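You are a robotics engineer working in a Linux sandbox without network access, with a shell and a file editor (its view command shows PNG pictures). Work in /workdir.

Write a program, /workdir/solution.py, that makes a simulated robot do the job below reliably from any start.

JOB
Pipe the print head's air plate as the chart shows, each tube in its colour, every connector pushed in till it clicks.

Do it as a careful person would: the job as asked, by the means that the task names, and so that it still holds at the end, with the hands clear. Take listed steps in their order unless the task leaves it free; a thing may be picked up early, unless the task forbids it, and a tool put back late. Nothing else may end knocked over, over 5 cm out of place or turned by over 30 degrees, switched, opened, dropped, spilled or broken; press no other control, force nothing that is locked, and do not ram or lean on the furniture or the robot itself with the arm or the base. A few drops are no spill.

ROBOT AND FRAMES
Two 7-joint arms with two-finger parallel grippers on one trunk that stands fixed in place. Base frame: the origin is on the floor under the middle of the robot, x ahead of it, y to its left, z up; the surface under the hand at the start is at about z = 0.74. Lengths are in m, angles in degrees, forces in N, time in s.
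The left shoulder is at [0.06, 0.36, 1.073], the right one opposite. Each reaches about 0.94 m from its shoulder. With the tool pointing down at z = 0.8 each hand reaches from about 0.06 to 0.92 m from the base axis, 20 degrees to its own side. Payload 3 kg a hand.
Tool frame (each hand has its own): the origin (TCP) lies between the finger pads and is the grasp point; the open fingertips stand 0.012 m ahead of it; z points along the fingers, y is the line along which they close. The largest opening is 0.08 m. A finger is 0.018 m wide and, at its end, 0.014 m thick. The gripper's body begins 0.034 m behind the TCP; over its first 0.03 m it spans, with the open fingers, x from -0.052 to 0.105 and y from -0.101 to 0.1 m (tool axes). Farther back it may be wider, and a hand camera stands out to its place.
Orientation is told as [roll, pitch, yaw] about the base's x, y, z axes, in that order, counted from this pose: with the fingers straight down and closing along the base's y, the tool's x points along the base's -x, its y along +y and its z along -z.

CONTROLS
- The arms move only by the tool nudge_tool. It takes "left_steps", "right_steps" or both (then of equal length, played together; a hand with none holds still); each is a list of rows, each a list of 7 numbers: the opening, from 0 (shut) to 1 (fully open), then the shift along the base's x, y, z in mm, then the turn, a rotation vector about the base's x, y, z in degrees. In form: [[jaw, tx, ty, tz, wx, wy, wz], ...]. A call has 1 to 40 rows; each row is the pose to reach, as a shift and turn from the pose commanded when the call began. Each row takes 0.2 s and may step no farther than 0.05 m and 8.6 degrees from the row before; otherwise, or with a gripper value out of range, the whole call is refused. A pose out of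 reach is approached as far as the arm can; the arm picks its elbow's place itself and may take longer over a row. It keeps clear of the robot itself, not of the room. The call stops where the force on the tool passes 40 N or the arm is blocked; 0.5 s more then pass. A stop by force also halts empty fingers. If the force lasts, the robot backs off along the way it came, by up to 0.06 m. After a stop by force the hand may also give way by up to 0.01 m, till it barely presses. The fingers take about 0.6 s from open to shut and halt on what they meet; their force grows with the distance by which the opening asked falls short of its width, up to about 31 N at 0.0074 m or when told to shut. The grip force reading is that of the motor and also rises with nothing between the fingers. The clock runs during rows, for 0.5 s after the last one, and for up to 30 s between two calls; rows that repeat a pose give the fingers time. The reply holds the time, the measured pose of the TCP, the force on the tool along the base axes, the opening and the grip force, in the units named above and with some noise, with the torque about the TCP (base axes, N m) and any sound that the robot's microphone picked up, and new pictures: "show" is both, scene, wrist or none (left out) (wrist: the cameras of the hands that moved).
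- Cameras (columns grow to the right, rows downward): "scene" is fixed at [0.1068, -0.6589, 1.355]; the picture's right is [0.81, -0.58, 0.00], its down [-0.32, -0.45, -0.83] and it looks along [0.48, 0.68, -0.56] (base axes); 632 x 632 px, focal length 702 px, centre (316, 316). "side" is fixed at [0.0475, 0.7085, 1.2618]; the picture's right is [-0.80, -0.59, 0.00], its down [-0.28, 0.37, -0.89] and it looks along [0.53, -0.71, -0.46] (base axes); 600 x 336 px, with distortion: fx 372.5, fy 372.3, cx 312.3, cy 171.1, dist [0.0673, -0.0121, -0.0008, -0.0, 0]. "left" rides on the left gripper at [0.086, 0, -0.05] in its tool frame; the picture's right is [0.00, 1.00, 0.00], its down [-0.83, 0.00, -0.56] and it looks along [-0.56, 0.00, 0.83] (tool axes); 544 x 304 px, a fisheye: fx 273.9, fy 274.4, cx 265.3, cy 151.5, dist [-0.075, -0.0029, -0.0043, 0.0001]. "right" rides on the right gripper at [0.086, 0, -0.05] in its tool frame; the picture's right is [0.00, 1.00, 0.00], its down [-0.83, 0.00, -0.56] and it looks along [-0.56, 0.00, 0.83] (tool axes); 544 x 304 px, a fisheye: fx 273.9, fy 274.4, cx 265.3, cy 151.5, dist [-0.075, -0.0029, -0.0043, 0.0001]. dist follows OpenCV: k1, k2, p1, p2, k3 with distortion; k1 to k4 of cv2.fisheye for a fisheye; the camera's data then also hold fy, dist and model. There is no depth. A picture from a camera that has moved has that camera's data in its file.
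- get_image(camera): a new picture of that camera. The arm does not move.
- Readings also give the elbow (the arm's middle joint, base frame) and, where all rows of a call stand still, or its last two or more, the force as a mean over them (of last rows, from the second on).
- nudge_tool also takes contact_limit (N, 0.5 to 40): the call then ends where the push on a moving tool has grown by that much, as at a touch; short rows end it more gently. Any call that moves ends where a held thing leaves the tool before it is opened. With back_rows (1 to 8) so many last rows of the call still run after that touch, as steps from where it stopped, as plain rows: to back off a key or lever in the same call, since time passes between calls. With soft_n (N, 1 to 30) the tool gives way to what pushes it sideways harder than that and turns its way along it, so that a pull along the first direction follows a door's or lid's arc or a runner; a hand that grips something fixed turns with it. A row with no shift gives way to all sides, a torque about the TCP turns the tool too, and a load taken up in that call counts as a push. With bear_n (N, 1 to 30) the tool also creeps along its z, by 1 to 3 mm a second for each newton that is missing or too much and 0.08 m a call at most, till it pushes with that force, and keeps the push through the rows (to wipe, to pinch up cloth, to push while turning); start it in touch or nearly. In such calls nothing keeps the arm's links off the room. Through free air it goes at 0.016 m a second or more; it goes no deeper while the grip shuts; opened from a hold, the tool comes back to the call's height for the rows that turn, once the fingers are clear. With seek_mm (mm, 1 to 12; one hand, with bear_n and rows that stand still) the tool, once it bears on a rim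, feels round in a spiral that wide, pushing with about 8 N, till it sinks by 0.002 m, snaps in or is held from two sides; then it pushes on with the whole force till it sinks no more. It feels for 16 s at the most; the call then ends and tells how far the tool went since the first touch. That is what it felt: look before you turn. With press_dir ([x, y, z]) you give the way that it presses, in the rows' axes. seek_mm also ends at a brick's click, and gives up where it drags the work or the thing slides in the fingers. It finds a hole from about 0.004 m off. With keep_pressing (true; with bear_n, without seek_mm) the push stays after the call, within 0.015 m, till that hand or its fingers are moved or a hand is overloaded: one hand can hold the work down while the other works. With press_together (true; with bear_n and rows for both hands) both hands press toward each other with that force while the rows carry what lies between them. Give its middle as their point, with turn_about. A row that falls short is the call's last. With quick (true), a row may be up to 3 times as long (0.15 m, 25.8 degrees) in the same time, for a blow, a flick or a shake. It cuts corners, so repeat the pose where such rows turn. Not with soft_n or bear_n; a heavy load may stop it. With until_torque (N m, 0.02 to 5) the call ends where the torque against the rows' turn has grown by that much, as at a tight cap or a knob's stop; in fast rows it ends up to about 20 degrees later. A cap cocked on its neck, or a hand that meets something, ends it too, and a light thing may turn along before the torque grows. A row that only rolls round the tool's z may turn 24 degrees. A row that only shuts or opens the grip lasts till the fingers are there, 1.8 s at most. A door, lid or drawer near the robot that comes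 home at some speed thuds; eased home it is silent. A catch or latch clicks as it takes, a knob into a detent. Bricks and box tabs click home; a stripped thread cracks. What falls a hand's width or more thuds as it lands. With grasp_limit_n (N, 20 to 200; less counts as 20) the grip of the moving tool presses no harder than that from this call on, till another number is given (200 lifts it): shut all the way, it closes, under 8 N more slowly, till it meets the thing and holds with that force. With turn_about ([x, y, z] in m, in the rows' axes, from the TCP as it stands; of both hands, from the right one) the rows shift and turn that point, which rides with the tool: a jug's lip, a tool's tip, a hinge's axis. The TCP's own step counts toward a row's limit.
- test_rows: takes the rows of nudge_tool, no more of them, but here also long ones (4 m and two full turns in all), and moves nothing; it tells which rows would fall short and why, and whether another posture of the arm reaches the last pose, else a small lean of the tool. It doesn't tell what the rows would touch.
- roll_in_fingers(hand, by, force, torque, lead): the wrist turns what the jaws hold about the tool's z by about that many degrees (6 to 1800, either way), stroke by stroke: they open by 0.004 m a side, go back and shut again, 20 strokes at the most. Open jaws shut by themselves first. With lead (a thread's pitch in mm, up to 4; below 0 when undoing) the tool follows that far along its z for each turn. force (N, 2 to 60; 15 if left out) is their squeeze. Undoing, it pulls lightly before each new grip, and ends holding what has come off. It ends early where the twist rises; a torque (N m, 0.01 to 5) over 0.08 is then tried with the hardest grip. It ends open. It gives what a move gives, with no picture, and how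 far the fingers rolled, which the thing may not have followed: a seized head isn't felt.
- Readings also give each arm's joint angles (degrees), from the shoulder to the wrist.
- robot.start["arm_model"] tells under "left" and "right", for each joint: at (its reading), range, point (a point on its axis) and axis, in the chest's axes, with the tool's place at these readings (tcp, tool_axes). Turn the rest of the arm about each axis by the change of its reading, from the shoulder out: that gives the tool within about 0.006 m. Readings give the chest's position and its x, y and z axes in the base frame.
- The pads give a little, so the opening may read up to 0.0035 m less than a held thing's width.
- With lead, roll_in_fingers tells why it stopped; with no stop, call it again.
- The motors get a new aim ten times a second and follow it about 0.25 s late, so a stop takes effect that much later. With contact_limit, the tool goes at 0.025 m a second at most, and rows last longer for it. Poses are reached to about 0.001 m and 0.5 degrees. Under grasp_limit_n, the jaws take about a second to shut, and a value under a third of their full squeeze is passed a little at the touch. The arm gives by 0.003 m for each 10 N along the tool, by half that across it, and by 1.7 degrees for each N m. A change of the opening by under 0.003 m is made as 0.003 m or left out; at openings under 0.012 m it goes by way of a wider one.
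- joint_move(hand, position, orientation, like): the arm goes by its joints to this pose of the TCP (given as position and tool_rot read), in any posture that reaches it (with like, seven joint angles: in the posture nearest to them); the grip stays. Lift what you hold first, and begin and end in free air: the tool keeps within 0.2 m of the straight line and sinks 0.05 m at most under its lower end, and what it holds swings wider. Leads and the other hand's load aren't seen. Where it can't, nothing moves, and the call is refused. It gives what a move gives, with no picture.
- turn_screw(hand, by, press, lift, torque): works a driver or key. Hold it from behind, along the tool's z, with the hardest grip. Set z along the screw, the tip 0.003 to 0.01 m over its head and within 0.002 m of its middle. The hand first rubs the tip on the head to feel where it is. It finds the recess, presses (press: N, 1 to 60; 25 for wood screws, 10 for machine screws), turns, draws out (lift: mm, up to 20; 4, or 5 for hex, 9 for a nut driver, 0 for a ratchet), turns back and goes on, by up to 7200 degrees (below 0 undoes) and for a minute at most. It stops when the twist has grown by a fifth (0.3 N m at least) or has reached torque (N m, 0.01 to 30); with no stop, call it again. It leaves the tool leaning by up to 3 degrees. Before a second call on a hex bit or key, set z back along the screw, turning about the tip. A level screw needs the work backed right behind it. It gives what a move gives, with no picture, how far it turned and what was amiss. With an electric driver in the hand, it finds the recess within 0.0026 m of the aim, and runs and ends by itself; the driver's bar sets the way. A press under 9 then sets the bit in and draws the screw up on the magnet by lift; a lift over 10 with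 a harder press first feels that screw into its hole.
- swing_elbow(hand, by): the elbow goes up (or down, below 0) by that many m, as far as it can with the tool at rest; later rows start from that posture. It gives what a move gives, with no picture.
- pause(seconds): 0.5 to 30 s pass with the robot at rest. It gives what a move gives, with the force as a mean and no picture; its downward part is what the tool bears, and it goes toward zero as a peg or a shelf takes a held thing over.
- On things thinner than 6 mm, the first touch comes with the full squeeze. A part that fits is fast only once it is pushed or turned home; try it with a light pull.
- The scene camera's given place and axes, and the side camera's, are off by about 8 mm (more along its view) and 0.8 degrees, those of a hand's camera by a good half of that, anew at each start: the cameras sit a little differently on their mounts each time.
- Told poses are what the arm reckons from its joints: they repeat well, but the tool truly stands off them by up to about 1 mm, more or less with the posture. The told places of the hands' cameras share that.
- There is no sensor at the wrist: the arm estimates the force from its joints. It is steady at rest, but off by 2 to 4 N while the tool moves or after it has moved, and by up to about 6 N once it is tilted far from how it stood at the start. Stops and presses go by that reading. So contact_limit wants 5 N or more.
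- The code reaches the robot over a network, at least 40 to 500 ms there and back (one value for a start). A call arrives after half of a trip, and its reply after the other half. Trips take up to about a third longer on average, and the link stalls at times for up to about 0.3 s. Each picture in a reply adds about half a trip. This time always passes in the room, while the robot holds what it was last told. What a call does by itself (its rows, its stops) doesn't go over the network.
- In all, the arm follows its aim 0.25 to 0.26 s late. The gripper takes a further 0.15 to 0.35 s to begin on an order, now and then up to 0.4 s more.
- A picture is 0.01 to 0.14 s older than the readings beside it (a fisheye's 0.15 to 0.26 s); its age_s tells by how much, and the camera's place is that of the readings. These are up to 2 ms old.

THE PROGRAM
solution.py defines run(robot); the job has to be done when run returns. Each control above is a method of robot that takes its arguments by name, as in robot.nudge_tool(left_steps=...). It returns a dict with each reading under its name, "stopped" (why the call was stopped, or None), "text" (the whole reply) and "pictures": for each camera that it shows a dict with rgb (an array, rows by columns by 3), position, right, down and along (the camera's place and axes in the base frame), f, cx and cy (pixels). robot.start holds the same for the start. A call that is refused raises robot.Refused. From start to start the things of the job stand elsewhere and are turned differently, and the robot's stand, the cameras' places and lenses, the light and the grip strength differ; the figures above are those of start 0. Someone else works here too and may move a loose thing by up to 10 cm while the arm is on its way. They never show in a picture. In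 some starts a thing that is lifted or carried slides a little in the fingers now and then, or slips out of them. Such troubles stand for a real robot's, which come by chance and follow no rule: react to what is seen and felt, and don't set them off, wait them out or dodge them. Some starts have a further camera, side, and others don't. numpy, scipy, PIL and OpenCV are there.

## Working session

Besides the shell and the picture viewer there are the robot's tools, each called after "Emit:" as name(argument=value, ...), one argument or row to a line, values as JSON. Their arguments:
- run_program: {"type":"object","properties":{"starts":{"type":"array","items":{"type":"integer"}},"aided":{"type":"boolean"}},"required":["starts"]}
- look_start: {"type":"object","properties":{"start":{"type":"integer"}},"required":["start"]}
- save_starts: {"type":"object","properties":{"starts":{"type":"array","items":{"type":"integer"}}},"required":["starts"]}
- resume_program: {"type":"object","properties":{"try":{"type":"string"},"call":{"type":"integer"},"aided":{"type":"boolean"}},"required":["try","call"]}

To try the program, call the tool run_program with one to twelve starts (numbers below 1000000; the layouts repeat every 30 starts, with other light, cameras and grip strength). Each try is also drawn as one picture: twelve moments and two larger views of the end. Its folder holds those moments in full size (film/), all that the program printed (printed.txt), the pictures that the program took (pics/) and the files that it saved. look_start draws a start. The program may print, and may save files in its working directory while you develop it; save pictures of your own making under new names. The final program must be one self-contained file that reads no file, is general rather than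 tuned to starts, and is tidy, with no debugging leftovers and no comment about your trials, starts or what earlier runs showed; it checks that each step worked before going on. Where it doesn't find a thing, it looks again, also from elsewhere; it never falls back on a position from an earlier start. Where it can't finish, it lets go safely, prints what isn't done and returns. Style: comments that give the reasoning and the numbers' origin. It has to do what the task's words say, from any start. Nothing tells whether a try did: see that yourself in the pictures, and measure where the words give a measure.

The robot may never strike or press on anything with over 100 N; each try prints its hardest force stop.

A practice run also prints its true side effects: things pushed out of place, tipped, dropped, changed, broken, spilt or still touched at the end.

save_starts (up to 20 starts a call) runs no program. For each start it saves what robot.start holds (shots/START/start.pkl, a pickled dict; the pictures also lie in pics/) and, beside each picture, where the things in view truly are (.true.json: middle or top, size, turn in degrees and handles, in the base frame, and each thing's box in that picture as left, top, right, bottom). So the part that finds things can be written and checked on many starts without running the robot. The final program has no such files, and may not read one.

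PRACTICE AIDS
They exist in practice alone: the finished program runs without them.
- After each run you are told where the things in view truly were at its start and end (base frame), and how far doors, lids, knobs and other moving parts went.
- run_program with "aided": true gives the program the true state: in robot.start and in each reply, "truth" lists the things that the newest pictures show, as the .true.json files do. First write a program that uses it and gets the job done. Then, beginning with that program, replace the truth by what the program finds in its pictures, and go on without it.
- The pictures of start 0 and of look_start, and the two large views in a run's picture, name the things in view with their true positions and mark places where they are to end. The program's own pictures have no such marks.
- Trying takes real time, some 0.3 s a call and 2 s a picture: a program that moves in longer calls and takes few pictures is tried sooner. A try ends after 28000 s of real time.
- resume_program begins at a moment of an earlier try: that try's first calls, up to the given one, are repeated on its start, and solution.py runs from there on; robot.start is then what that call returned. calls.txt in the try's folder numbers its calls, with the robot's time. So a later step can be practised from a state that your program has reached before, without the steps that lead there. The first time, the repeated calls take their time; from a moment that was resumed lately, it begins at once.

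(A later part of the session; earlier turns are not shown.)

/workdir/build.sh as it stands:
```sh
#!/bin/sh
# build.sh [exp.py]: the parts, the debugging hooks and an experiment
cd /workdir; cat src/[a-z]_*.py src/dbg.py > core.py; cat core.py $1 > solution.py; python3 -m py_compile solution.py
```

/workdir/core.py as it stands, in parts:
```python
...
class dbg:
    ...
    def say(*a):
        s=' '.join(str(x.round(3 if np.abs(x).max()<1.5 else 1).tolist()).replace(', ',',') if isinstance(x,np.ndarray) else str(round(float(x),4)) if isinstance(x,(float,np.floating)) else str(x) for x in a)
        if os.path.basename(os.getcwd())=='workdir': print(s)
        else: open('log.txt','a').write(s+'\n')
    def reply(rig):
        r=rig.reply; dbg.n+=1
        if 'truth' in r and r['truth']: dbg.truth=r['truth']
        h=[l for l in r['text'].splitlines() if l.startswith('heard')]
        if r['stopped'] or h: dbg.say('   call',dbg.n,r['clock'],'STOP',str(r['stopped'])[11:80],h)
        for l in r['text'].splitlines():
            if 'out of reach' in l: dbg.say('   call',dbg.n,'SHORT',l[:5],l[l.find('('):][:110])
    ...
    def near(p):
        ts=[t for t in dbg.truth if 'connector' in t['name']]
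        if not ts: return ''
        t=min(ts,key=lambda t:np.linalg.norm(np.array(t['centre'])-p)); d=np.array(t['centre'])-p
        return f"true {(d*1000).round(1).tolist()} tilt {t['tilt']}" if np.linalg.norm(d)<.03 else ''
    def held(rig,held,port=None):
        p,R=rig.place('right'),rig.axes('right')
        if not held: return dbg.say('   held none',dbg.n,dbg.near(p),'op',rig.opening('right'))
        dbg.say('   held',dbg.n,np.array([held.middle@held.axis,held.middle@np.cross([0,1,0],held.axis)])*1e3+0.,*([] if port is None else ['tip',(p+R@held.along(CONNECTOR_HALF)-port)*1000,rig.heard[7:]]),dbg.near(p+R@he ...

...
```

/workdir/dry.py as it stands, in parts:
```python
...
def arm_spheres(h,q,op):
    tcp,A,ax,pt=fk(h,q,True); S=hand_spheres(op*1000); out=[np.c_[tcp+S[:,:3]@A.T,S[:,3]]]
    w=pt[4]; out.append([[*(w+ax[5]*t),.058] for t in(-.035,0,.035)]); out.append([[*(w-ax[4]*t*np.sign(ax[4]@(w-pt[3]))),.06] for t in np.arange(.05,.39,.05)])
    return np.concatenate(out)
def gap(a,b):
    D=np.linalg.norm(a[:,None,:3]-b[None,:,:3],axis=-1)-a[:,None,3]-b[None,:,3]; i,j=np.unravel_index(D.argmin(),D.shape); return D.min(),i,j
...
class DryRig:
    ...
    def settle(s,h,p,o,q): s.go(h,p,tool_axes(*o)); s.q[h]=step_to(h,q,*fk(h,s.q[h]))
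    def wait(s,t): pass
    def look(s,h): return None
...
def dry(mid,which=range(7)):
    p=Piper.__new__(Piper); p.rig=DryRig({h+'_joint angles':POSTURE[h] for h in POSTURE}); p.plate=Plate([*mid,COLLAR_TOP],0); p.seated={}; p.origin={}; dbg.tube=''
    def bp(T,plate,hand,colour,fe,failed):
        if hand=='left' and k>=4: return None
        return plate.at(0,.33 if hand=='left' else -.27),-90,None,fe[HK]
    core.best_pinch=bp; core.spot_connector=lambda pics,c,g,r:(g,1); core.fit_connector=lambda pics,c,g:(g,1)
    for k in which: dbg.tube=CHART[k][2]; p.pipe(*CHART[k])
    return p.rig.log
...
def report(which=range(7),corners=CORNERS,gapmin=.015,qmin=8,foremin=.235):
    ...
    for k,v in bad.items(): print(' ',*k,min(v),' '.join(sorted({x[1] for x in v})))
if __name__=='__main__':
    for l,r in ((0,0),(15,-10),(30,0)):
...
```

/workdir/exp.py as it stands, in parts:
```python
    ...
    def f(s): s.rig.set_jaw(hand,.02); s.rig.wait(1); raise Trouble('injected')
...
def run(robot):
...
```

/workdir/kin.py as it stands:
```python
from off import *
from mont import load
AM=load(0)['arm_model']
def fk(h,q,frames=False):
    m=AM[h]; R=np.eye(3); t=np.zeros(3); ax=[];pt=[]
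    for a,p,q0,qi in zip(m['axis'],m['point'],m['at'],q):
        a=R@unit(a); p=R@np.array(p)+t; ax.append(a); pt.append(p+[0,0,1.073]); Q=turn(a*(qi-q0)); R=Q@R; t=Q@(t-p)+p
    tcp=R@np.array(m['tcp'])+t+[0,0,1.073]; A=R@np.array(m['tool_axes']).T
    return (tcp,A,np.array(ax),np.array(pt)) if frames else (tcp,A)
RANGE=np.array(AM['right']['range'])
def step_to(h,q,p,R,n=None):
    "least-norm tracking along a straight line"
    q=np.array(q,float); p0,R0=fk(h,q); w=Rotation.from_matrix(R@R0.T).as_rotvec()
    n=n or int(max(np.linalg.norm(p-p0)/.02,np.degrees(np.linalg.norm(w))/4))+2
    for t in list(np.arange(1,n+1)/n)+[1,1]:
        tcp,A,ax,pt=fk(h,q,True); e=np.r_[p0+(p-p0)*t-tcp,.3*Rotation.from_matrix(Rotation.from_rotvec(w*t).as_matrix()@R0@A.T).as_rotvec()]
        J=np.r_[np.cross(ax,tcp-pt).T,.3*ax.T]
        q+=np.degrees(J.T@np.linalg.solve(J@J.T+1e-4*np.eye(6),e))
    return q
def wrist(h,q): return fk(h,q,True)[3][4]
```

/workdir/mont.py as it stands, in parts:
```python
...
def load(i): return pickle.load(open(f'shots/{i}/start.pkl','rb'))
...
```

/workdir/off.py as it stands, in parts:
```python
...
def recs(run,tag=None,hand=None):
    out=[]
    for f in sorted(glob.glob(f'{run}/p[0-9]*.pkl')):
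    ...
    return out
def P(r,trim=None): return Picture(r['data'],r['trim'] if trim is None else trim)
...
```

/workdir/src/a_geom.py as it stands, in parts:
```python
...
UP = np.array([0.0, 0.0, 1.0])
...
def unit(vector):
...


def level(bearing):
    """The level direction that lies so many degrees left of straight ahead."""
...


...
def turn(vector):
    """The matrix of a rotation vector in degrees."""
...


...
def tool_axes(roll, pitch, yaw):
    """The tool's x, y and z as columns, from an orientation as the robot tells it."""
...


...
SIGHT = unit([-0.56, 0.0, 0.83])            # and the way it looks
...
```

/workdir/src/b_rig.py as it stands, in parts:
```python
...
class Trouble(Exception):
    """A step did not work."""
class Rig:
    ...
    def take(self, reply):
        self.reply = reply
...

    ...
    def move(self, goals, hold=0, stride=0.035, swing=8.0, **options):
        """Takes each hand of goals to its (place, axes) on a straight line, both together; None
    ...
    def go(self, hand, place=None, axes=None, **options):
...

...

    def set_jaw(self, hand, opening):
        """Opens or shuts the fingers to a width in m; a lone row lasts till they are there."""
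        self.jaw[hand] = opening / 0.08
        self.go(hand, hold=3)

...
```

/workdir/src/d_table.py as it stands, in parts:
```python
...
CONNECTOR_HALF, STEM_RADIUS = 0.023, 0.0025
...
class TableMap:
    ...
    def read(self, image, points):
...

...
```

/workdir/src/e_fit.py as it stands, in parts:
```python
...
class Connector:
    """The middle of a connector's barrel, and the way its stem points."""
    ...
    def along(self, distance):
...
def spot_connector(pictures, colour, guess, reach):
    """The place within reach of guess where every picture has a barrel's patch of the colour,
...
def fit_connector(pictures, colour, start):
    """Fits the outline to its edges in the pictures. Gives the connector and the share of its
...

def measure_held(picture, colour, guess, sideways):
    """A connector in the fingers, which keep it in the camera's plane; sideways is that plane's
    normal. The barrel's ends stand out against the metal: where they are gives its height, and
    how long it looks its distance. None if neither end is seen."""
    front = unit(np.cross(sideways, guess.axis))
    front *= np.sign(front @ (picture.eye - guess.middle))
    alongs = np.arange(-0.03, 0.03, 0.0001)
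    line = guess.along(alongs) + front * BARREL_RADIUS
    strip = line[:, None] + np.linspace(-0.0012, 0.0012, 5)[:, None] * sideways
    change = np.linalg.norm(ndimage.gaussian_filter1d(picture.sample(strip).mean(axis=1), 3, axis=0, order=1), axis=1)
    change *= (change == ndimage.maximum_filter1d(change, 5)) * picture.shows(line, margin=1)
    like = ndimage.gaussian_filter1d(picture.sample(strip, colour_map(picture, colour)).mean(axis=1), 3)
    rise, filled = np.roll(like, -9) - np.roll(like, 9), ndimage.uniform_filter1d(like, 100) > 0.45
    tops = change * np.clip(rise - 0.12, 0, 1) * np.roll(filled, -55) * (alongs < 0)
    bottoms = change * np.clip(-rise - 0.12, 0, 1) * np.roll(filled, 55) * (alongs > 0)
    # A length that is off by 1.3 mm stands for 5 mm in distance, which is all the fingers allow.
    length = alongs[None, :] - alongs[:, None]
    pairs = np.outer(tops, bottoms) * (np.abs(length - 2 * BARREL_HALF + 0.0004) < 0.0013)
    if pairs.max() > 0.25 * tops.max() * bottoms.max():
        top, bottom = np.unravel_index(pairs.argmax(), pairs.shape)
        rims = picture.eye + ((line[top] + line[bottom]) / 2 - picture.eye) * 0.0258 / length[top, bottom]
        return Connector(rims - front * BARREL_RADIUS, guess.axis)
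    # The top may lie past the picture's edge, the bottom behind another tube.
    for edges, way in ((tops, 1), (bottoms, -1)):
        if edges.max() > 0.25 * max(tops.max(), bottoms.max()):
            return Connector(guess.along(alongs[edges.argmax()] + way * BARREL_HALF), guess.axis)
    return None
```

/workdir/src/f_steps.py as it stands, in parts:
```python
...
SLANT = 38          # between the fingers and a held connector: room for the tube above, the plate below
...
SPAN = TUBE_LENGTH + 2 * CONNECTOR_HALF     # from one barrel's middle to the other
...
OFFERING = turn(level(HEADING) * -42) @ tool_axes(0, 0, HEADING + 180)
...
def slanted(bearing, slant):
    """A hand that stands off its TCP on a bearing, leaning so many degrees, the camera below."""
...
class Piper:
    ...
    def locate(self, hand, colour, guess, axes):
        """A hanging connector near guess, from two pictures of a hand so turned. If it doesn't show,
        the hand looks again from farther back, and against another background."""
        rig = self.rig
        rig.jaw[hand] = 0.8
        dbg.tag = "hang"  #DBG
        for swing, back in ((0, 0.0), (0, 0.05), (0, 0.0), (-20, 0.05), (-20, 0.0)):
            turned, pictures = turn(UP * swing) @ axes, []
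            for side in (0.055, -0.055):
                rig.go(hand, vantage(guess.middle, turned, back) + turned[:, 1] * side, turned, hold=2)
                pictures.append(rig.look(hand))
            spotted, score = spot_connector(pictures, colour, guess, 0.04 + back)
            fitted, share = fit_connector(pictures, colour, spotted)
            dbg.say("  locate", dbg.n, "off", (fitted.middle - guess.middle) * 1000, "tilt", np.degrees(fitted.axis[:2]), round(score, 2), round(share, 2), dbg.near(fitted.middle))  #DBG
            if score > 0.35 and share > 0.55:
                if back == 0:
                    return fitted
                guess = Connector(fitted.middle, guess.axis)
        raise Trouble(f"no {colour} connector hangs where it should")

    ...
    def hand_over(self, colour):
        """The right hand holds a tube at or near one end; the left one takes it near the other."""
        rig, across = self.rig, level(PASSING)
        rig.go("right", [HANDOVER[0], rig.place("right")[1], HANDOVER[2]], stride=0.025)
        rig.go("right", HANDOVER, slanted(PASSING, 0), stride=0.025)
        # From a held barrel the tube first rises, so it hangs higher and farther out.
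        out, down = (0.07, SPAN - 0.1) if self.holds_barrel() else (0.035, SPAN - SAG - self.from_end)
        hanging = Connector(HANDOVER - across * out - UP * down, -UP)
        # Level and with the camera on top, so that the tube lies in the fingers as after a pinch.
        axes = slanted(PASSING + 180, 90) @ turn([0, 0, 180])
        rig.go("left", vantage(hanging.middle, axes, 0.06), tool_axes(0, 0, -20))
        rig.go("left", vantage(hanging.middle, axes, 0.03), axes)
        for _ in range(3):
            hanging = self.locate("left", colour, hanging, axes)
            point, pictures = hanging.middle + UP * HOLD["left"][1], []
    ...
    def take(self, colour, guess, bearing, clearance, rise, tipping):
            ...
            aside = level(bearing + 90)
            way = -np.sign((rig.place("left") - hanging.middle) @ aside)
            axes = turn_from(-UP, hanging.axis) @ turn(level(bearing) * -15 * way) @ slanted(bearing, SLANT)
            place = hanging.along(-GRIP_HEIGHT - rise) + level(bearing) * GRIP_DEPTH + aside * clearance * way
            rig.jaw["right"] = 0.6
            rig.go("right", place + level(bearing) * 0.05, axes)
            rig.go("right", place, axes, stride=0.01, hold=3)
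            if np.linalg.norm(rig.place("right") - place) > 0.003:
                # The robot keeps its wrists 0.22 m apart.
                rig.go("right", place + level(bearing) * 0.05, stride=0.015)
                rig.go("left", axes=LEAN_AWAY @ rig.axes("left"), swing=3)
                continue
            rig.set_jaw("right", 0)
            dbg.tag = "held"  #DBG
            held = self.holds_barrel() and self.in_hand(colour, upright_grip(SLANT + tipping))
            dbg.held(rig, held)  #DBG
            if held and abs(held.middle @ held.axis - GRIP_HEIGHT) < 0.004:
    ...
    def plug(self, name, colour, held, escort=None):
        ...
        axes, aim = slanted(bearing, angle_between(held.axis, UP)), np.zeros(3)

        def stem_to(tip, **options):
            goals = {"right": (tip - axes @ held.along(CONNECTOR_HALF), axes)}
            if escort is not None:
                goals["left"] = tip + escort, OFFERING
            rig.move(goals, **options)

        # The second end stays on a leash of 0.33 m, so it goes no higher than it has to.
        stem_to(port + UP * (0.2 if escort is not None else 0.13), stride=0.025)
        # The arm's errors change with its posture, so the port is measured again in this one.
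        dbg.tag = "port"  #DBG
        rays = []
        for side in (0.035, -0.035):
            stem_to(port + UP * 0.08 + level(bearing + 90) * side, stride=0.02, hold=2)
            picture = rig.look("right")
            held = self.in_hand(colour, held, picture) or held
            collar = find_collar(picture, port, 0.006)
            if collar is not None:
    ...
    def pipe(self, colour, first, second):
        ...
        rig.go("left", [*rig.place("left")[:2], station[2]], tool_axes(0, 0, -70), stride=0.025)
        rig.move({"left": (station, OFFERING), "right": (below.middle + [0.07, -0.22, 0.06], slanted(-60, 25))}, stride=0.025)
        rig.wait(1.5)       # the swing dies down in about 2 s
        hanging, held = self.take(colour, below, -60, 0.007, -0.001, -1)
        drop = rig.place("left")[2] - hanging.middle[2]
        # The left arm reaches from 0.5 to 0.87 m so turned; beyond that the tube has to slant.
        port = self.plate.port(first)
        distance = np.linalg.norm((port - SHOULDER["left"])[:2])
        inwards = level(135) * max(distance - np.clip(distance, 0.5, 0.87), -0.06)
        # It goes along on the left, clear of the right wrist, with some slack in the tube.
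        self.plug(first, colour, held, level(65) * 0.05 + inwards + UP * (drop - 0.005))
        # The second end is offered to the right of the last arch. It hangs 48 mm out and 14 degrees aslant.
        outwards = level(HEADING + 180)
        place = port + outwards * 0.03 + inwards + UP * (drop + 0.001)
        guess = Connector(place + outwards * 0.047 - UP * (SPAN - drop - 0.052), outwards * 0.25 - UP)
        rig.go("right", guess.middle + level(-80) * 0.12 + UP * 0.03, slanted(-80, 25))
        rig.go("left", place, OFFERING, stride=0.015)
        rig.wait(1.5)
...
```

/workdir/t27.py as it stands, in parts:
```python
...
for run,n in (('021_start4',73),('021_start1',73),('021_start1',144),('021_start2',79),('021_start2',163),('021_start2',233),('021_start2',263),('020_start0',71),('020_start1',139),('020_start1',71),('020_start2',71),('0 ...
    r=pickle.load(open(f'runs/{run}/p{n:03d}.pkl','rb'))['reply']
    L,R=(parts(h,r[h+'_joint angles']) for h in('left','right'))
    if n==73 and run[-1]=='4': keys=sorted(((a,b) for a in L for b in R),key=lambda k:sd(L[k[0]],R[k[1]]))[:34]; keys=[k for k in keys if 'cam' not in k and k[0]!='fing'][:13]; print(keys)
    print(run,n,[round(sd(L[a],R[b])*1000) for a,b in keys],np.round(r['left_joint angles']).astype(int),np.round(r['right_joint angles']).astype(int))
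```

View /workdir/v/a.png

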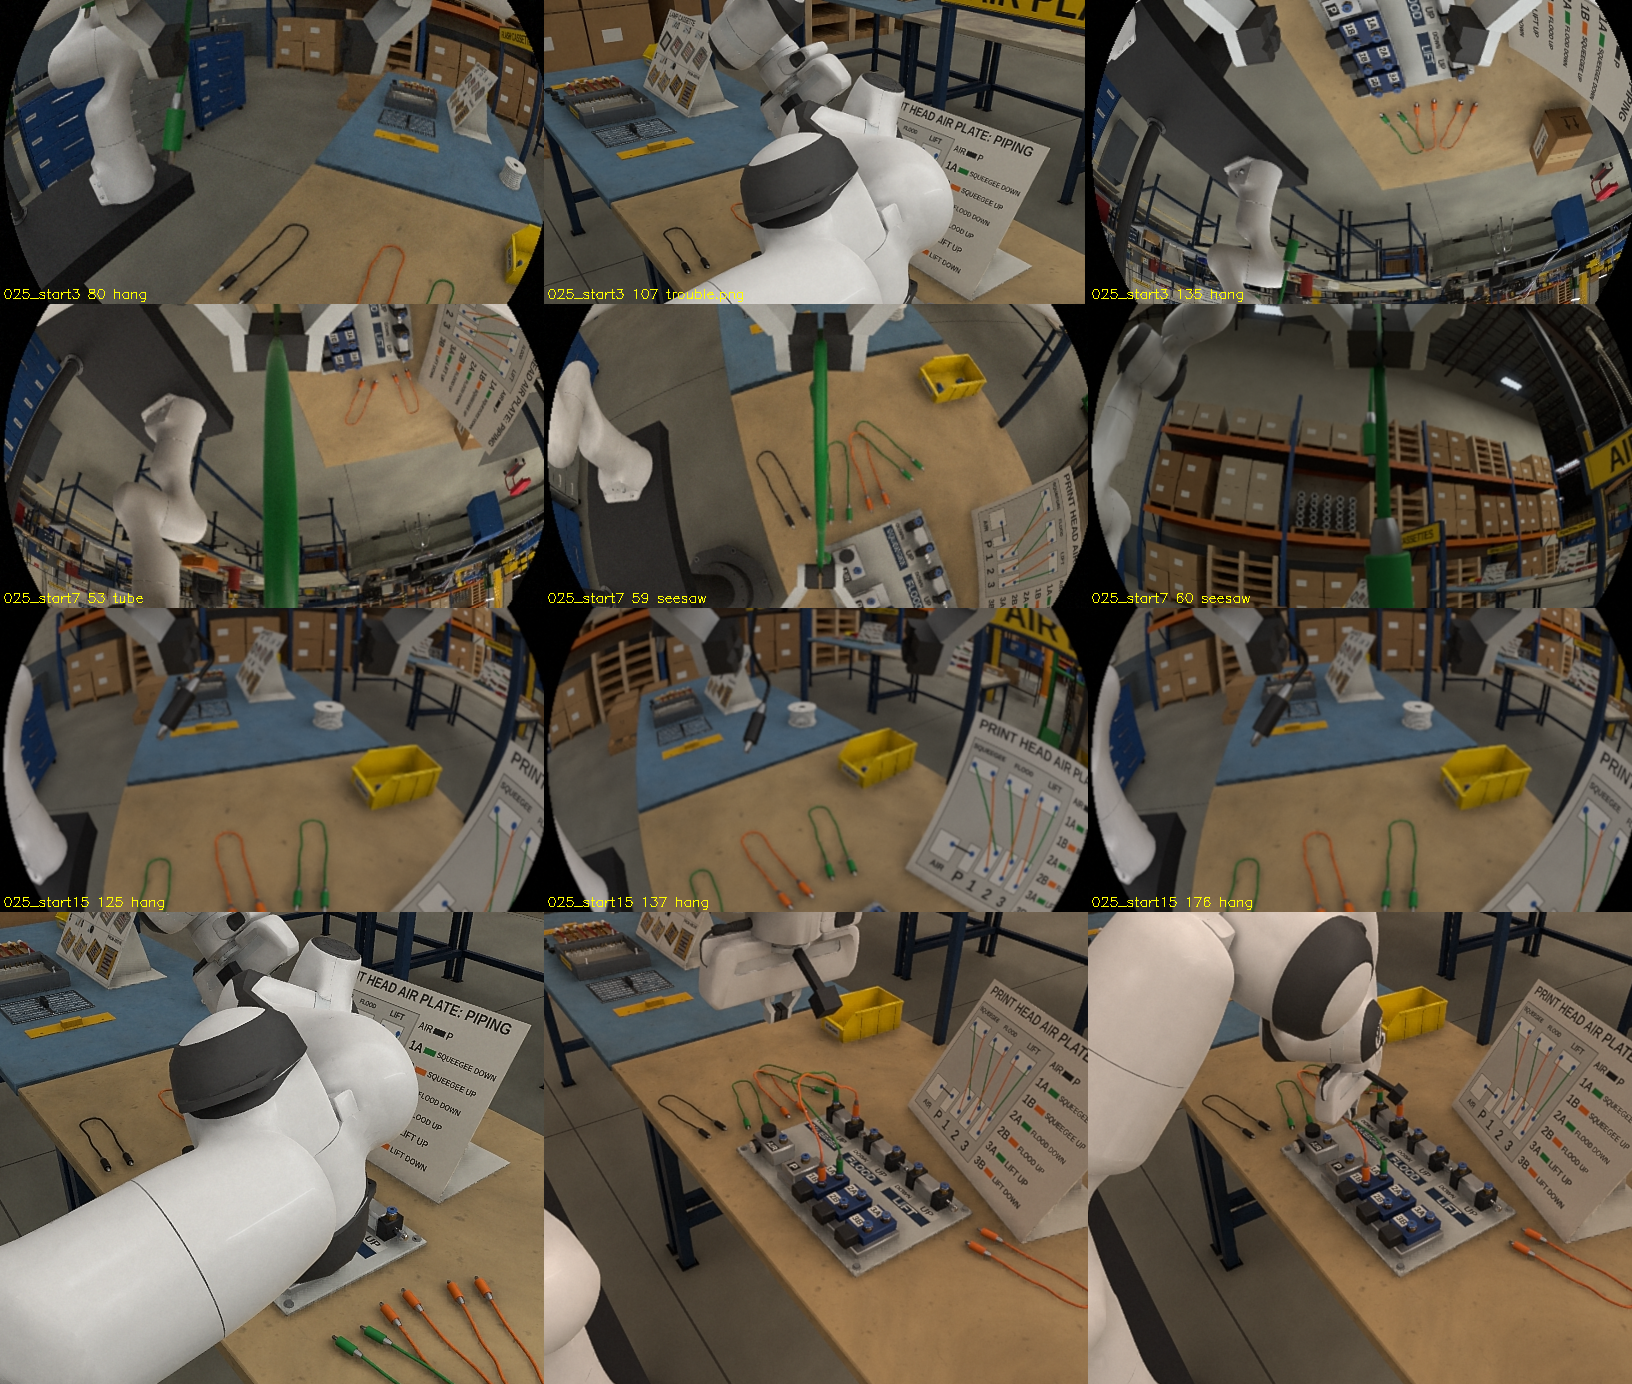

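```bash
cd /workdir && cat > t34.py <<'E'
from dry import *
def chain(h,q):
    tcp,A,ax,pt=fk(h,q,True); return dict(elb=pt[3],wri=pt[4],j7=tcp-A[:,2]*.207,fl=tcp-A[:,2]*.1,tcp=tcp)
def seg(a,b,c,d):
    t=np.linspace(0,1,21)[:,None]; return np.linalg.norm((a+t*(b-a))[:,None]-(c+t*(d-c))[None],axis=-1).min()
def show(tag,ql,qr):
    L,R=chain('left',ql),chain('right',qr); S=[('elb','wri'),('wri','j7'),('j7','fl'),('fl','tcp')]
    g=gap(arm_spheres('left',ql,.003),arm_spheres('right',qr,.022))
    print(tag,' | '.join(' '.join(f'{seg(L[a],L[b],R[c],R[d])*1000:3.0f}' for c,d in S) for a,b in S),'gap',round(g[0]*1000),g[1:])
def rep(run,n): r=pickle.load(open(f'runs/{run}/p{n:03d}.pkl','rb'))['reply']; return r['left_joint angles'],r['right_joint angles']
if __name__=='__main__':
    show('7:180 S',[33,-32,-3,137,32,43,-142],[-6,33,52,95,10,74,-66]); show('7:179  ',*rep('025_start7',179)); show('7:175  ',*rep('025_start7',175))
    show('15:55 S',[11,-17,27,150,79,25,-185],[24,22,20,132,63,32,-130])
    show('3:82  S',rep('025_start3',80)[0],[27,63,56,40,-25,102,-47]); show('3:92   ',*rep('025_start3',92))
    show('3:106 X',[32,24,-30,107,68,52,-195],[0,78,68,62,-52,63,-44])
    for run,ns in(('025_start7',(75,99,203)),('025_start2',(46,89,109,191,215)),('025_start15',(47,52))):
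        for n in ns: show(f'{run[9:]}:{n:<4d} ',*rep(run,n))
    print(rep('025_start7',179),rep('025_start7',175)); print({k:v.round(3) for k,v in chain('right',[0,78,68,62,-52,63,-44]).items()})
E
python3 t34.py | sed 's/np.int64//g'
```

```text
7:180 S 366 366 372 374 | 337 335 340 356 | 236 234 241 253 | 148 147 153 161 gap 40 ((0), (54))
7:179   364 364 369 370 | 333 332 337 354 | 231 231 239 252 | 144 143 154 163 gap 35 ((0), (54))
7:175   365 365 370 373 | 329 323 324 338 | 236 233 232 239 | 165 164 153 154 gap 48 ((30), (54))
15:55 S 265 268 324 338 | 265 268 322 335 | 202 202 223 233 | 144 135 128 138 gap 38 ((3), (50))
3:82  S 353 346 347 367 | 319 302 302 345 | 221 208 209 242 | 140 133 135 153 gap 31 ((0), (54))
3:92    358 342 342 353 | 329 299 299 330 | 227 205 205 230 | 139 129 129 147 gap 33 ((0), (54))
3:106 X 330 278 278 296 | 330 278 278 296 | 296 225 210 212 | 250 183 133 131 gap 48 ((0), (50))
7:75    385 385 382 381 | 357 357 362 366 | 254 254 260 264 | 164 164 170 173 gap 57 ((0), (54))
7:99    281 280 271 271 | 281 280 269 270 | 245 214 176 175 | 215 173  98  89 gap 26 ((28), (50))
7:203   264 264 261 262 | 264 264 257 259 | 228 197 164 164 | 206 164  88  81 gap 12 ((28), (50))
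2:46    382 382 386 386 | 357 357 363 370 | 254 254 260 266 | 163 163 167 173 gap 55 ((0), (54))
2:89    408 409 407 406 | 380 380 388 391 | 278 278 286 288 | 186 186 195 197 gap 80 ((0), (54))
2:109   371 366 366 375 | 341 329 329 361 | 239 230 232 259 | 149 145 151 170 gap 40 ((0), (54))
2:191   372 372 383 384 | 353 352 357 364 | 251 250 254 260 | 160 159 160 166 gap 52 ((0), (54))
2:215   256 256 264 266 | 256 256 264 266 | 236 216 176 175 | 209 171  98  90 gap 29 ((1), (50))
15:47    365 365 385 386 | 348 348 357 365 | 245 245 254 262 | 155 154 161 168 gap 46 ((0), (54))
15:52    280 280 324 330 | 280 280 320 328 | 212 211 219 228 | 155 139 125 133 gap 33 ((3), (50))
([32.7, -33.8, -2.5, 137.9, 31.3, 43.7, -141.6], [-3.9, 35.7, 52.7, 92.0, 8.7, 78.5, -66.4]) ([32.7, -33.8, -2.5, 137.9, 31.3, 43.8, -141.6], [-10.0, 27.5, 54.7, 94.3, 2.6, 64.3, -80.6])
{'elb': array([ 0.375, -0.284,  1.108]), 'wri': array([ 0.646, -0.005,  1.051]), 'j7': array([0.702, 0.06 , 1.071]), 'fl': array([0.694, 0.097, 0.971]), 'tcp': array([0.686, 0.132, 0.877])}
```

```bash
cd /workdir && cat > ed.py <<'E'
def sub(f,a,b,n=1):
    s=open(f).read(); assert s.count(a)>=1,(f,a[:50]); open(f,'w').write(s.replace(a,b,n))
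def between(f,a,b,new):
    s=open(f).read(); i=s.index(a); j=s.index(b,i) if b else len(s); open(f,'w').write(s[:i]+new+s[j:])
A='src/a_geom.py'; R='src/b_rig.py'; D='src/d_table.py'; E='src/e_fit.py'; F='src/f_steps.py'; C='src/c_plate.py'
E
python3 - <<'E'
from ed import *
sub(R,'    def set_jaw','''    def raise_elbow(self, hand):
        """Near the other arm the robot may swing an elbow far out and down, and it stays there."""
        if abs(self.reply[hand + "_joint angles"][2]) > 45:
            with contextlib.suppress(self.robot.Refused):
                self.take(self.robot.swing_elbow(hand=hand, by=0.1))
            dbg.say("  elbow", dbg.n, np.array(self.reply[hand + "_joint angles"]).round(), self.reply["text"][-150:].replace("\\n", " ") if 0 else "")  #DBG

    def set_jaw''')
sub(E,'def measure_held','''def fit_any_tilt(pictures, colour, start):
    """The same, also for a connector that a kink in its tube has tilted far from start."""
    best = fit_connector(pictures, colour, start)
    for tilt in (20, 45):
        if best[1] < 0.75:
            starts = (Connector(start.middle, turn(level(bearing) * tilt) @ start.axis) for bearing in range(0, 360, 45))
            best = max(best, *(fit_connector(pictures, colour, other) for other in starts), key=lambda fit: fit[1])
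    return best


def measure_held''')
sub(F,'fitted, share = fit_connector(','fitted, share = fit_any_tilt(')
sub(F,'share > 0.55','share > 0.7')
sub(F,'(0.07, SPAN - 0.1)','(0.0, SPAN - 0.1)')
between(F,'        def stem_to(','        # The second end stays','''        def stem_to(tip, **options):
            place = tip - axes @ held.along(CONNECTOR_HALF)
            if escort is None:
                return rig.go("right", place, axes, **options)
            for _ in range(4):
                stopped = not rig.move({"right": (place, axes), "left": (tip + escort, OFFERING)}, **options)
                if stopped or np.linalg.norm(rig.place("right") - place) < 0.003:
                    return not stopped
                # The robot ends a move that brings one arm too near the other.
                away = level(bearing) * -0.015 - UP * 0.003
                escort[:] += away
                rig.go("left", rig.place("left") + away)
            raise Trouble("the arms are in each other's way")

''')
sub(F,'''        # The arm's errors change''','''        rig.raise_elbow("right")
        # The arm's errors change''')
sub(F,'''        inwards = level(135) * max(distance - np.clip(distance, 0.5, 0.87), -0.06)
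''','''        inwards = level(135) * max(distance - 0.87, 0) + level(0) * np.clip(1.4 * (0.5 - distance), 0, 0.06)
        # The right wrist has come close under the left hand, and moves off before it turns.
        rig.go("right", rig.place("right") + level(-80) * 0.04 + UP * 0.008, slanted(-60, SLANT), stride=0.015)
''')
sub(F,"# The robot keeps its wrists 0.22 m apart.","# The robot keeps the right wrist clear of the left hand.")
E
./build.sh && cat > t35.py <<'E'
from off import *
import re,time
for run in sorted(glob.glob('runs/02[35]_*')):
    rs={r['n']:r for r in recs(run,'hang')}; col=None
    for l in open(run+'/log.txt'):
        m=re.search(r'best \w+ (\w+)',l); col=m.group(1) if m else col
        m=re.search(r'locate (\d+) off \[(.*?)\] tilt \[(.*?)\] ([\d.]+) ([\d.]+)',l)
        if m and float(m.group(5))<.8:
            n=int(m.group(1)); r=rs[n]; pics=[P(rs[n-2]),P(r)]; R=tool_axes(*r['reply'][r['hand']+'_tool_rot']); eye=(pics[0].eye+pics[1].eye)/2
            g=Connector(eye+(unit(R@SIGHT*[1,1,0])*.91-UP*.42)*.19,[-.1,0,-1]); t=time.time()
            sp,sc=spot_connector(pics,col,g,.07); f,sh=fit_any_tilt(pics,col,sp); dbg.truth=r['truth'] or []
            print(run[5:],n,col,'was',m.group(3),m.group(5),'now',np.degrees(np.arcsin(f.axis[:2])).round(),round(sc,2),round(sh,2),dbg.near(f.middle),round(time.time()-t,1))
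E
python3 t35.py
```

```text
023_start15 67 black was -11.0,-8.9 0.48 now [-10.  -1.] 0.48 0.76 true [0.7, -1.0, -0.9] tilt 10 0.6
023_start15 71 black was -10.2,-2.2 0.78 now [-10.  -1.] 0.4 0.79 true [0.6, -0.7, 0.2] tilt 10 0.6
023_start15 75 black was -10.4,-4.7 0.49 now [-10.  -1.] 0.47 0.77 true [-0.1, -1.3, -0.4] tilt 10 0.6
023_start2 66 black was -11.7,-2.2 0.78 now [-12.  -2.] 0.49 0.79 true [-0.2, -0.2, 0.1] tilt 12 0.6
025_start15 90 black was -0.149,-0.11 0.33 now [ 8. -2.] 0.71 0.96 true [0.7, -0.6, -0.2] tilt 9 0.6
025_start15 125 black was -5.3,-4.1 0.31 now [-37. -30.] 0.4 0.86 true [0.6, -1.7, -0.5] tilt 52 2.4
025_start15 129 black was -2.5,25.0 0.59 now [-38. -30.] 0.38 0.89 true [-0.1, 0.7, -0.9] tilt 52 2.5
025_start15 133 black was -2.1,16.4 0.42 now [2. 7.] 0.39 0.4  2.7
025_start15 141 black was -0.9,-3.3 0.49 now [-38. -28.] 0.45 0.79 true [-1.5, -6.9, 1.6] tilt 52 1.7
025_start15 176 black was -9.8,-4.5 0.31 now [-37. -23.] 0.4 0.78 true [1.0, -2.3, 0.7] tilt 49 1.7
025_start15 180 black was -1.9,-6.4 0.34 now [-38. -26.] 0.33 0.89 true [0.0, -0.7, -0.5] tilt 49 1.9
025_start15 184 black was -6.0,-0.5 0.26 now [-36. -21.] 0.41 0.79 true [0.6, -1.1, -0.5] tilt 49 1.7
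025_start15 188 black was -17.7,-11.0 0.54 now [-38. -26.] 0.48 0.84 true [0.4, 0.8, -0.7] tilt 49 0.7
025_start15 192 black was -11.7,-7.0 0.48 now [-38. -26.] 0.42 0.84 true [-0.9, -5.3, 1.0] tilt 49 1.7
025_start15 204 black was -1.6,6.3 0.32 now [-36. -23.] 0.39 0.78 true [0.9, -1.7, -0.3] tilt 49 1.6
025_start15 208 black was -9.1,17.8 0.48 now [-36. -21.] 0.33 0.76 true [0.7, 0.1, -1.0] tilt 49 1.9
025_start15 212 black was -2.6,4.8 0.35 now [-36. -23.] 0.4 0.76 true [1.0, -1.3, -0.8] tilt 49 1.6
025_start15 216 black was -19.7,-12.6 0.53 now [-38. -27.] 0.49 0.81 true [0.5, 0.3, -0.4] tilt 49 0.7
025_start15 220 black was -12.0,-7.4 0.54 now [-39. -26.] 0.45 0.8 true [-1.4, -4.9, 1.3] tilt 49 2.6
025_start2 105 green was -3.4,-19.7 0.57 now [-17.  -5.] 0.99 0.93  0.6
025_start3 131 green was 14.3,2.9 0.48 now [ 7. -5.] 0.93 0.83  0.6
```

```bash
cd /workdir && sed -i 's/    def wait(s,t): pass/    def wait(s,t): pass\n    def raise_elbow(s,h): pass/; s/core.fit_connector=lambda/core.fit_any_tilt=lambda/' dry.py && python3 -c "import dry; dry.report((0,1,4,6),gapmin=.010,qmin=5,foremin=.21)"; ./build.sh
```

```text
  pinch:805 right q7 (-6, '0:2B') 0:2B 0:3A
  pinch:811 right q7 (-13, '0:2B') 0:2B 0:3A
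  pinch:813 right q7 (-14, '0:2B') 0:2B 0:3A
  pinch:817 right q7 (-10, '0:2B') 0:2B 0:3A
  locate:764 right q4 (-6, '2:P') 2:P
  plug:991 right q4 (1, '2:2B') 2:2B
```

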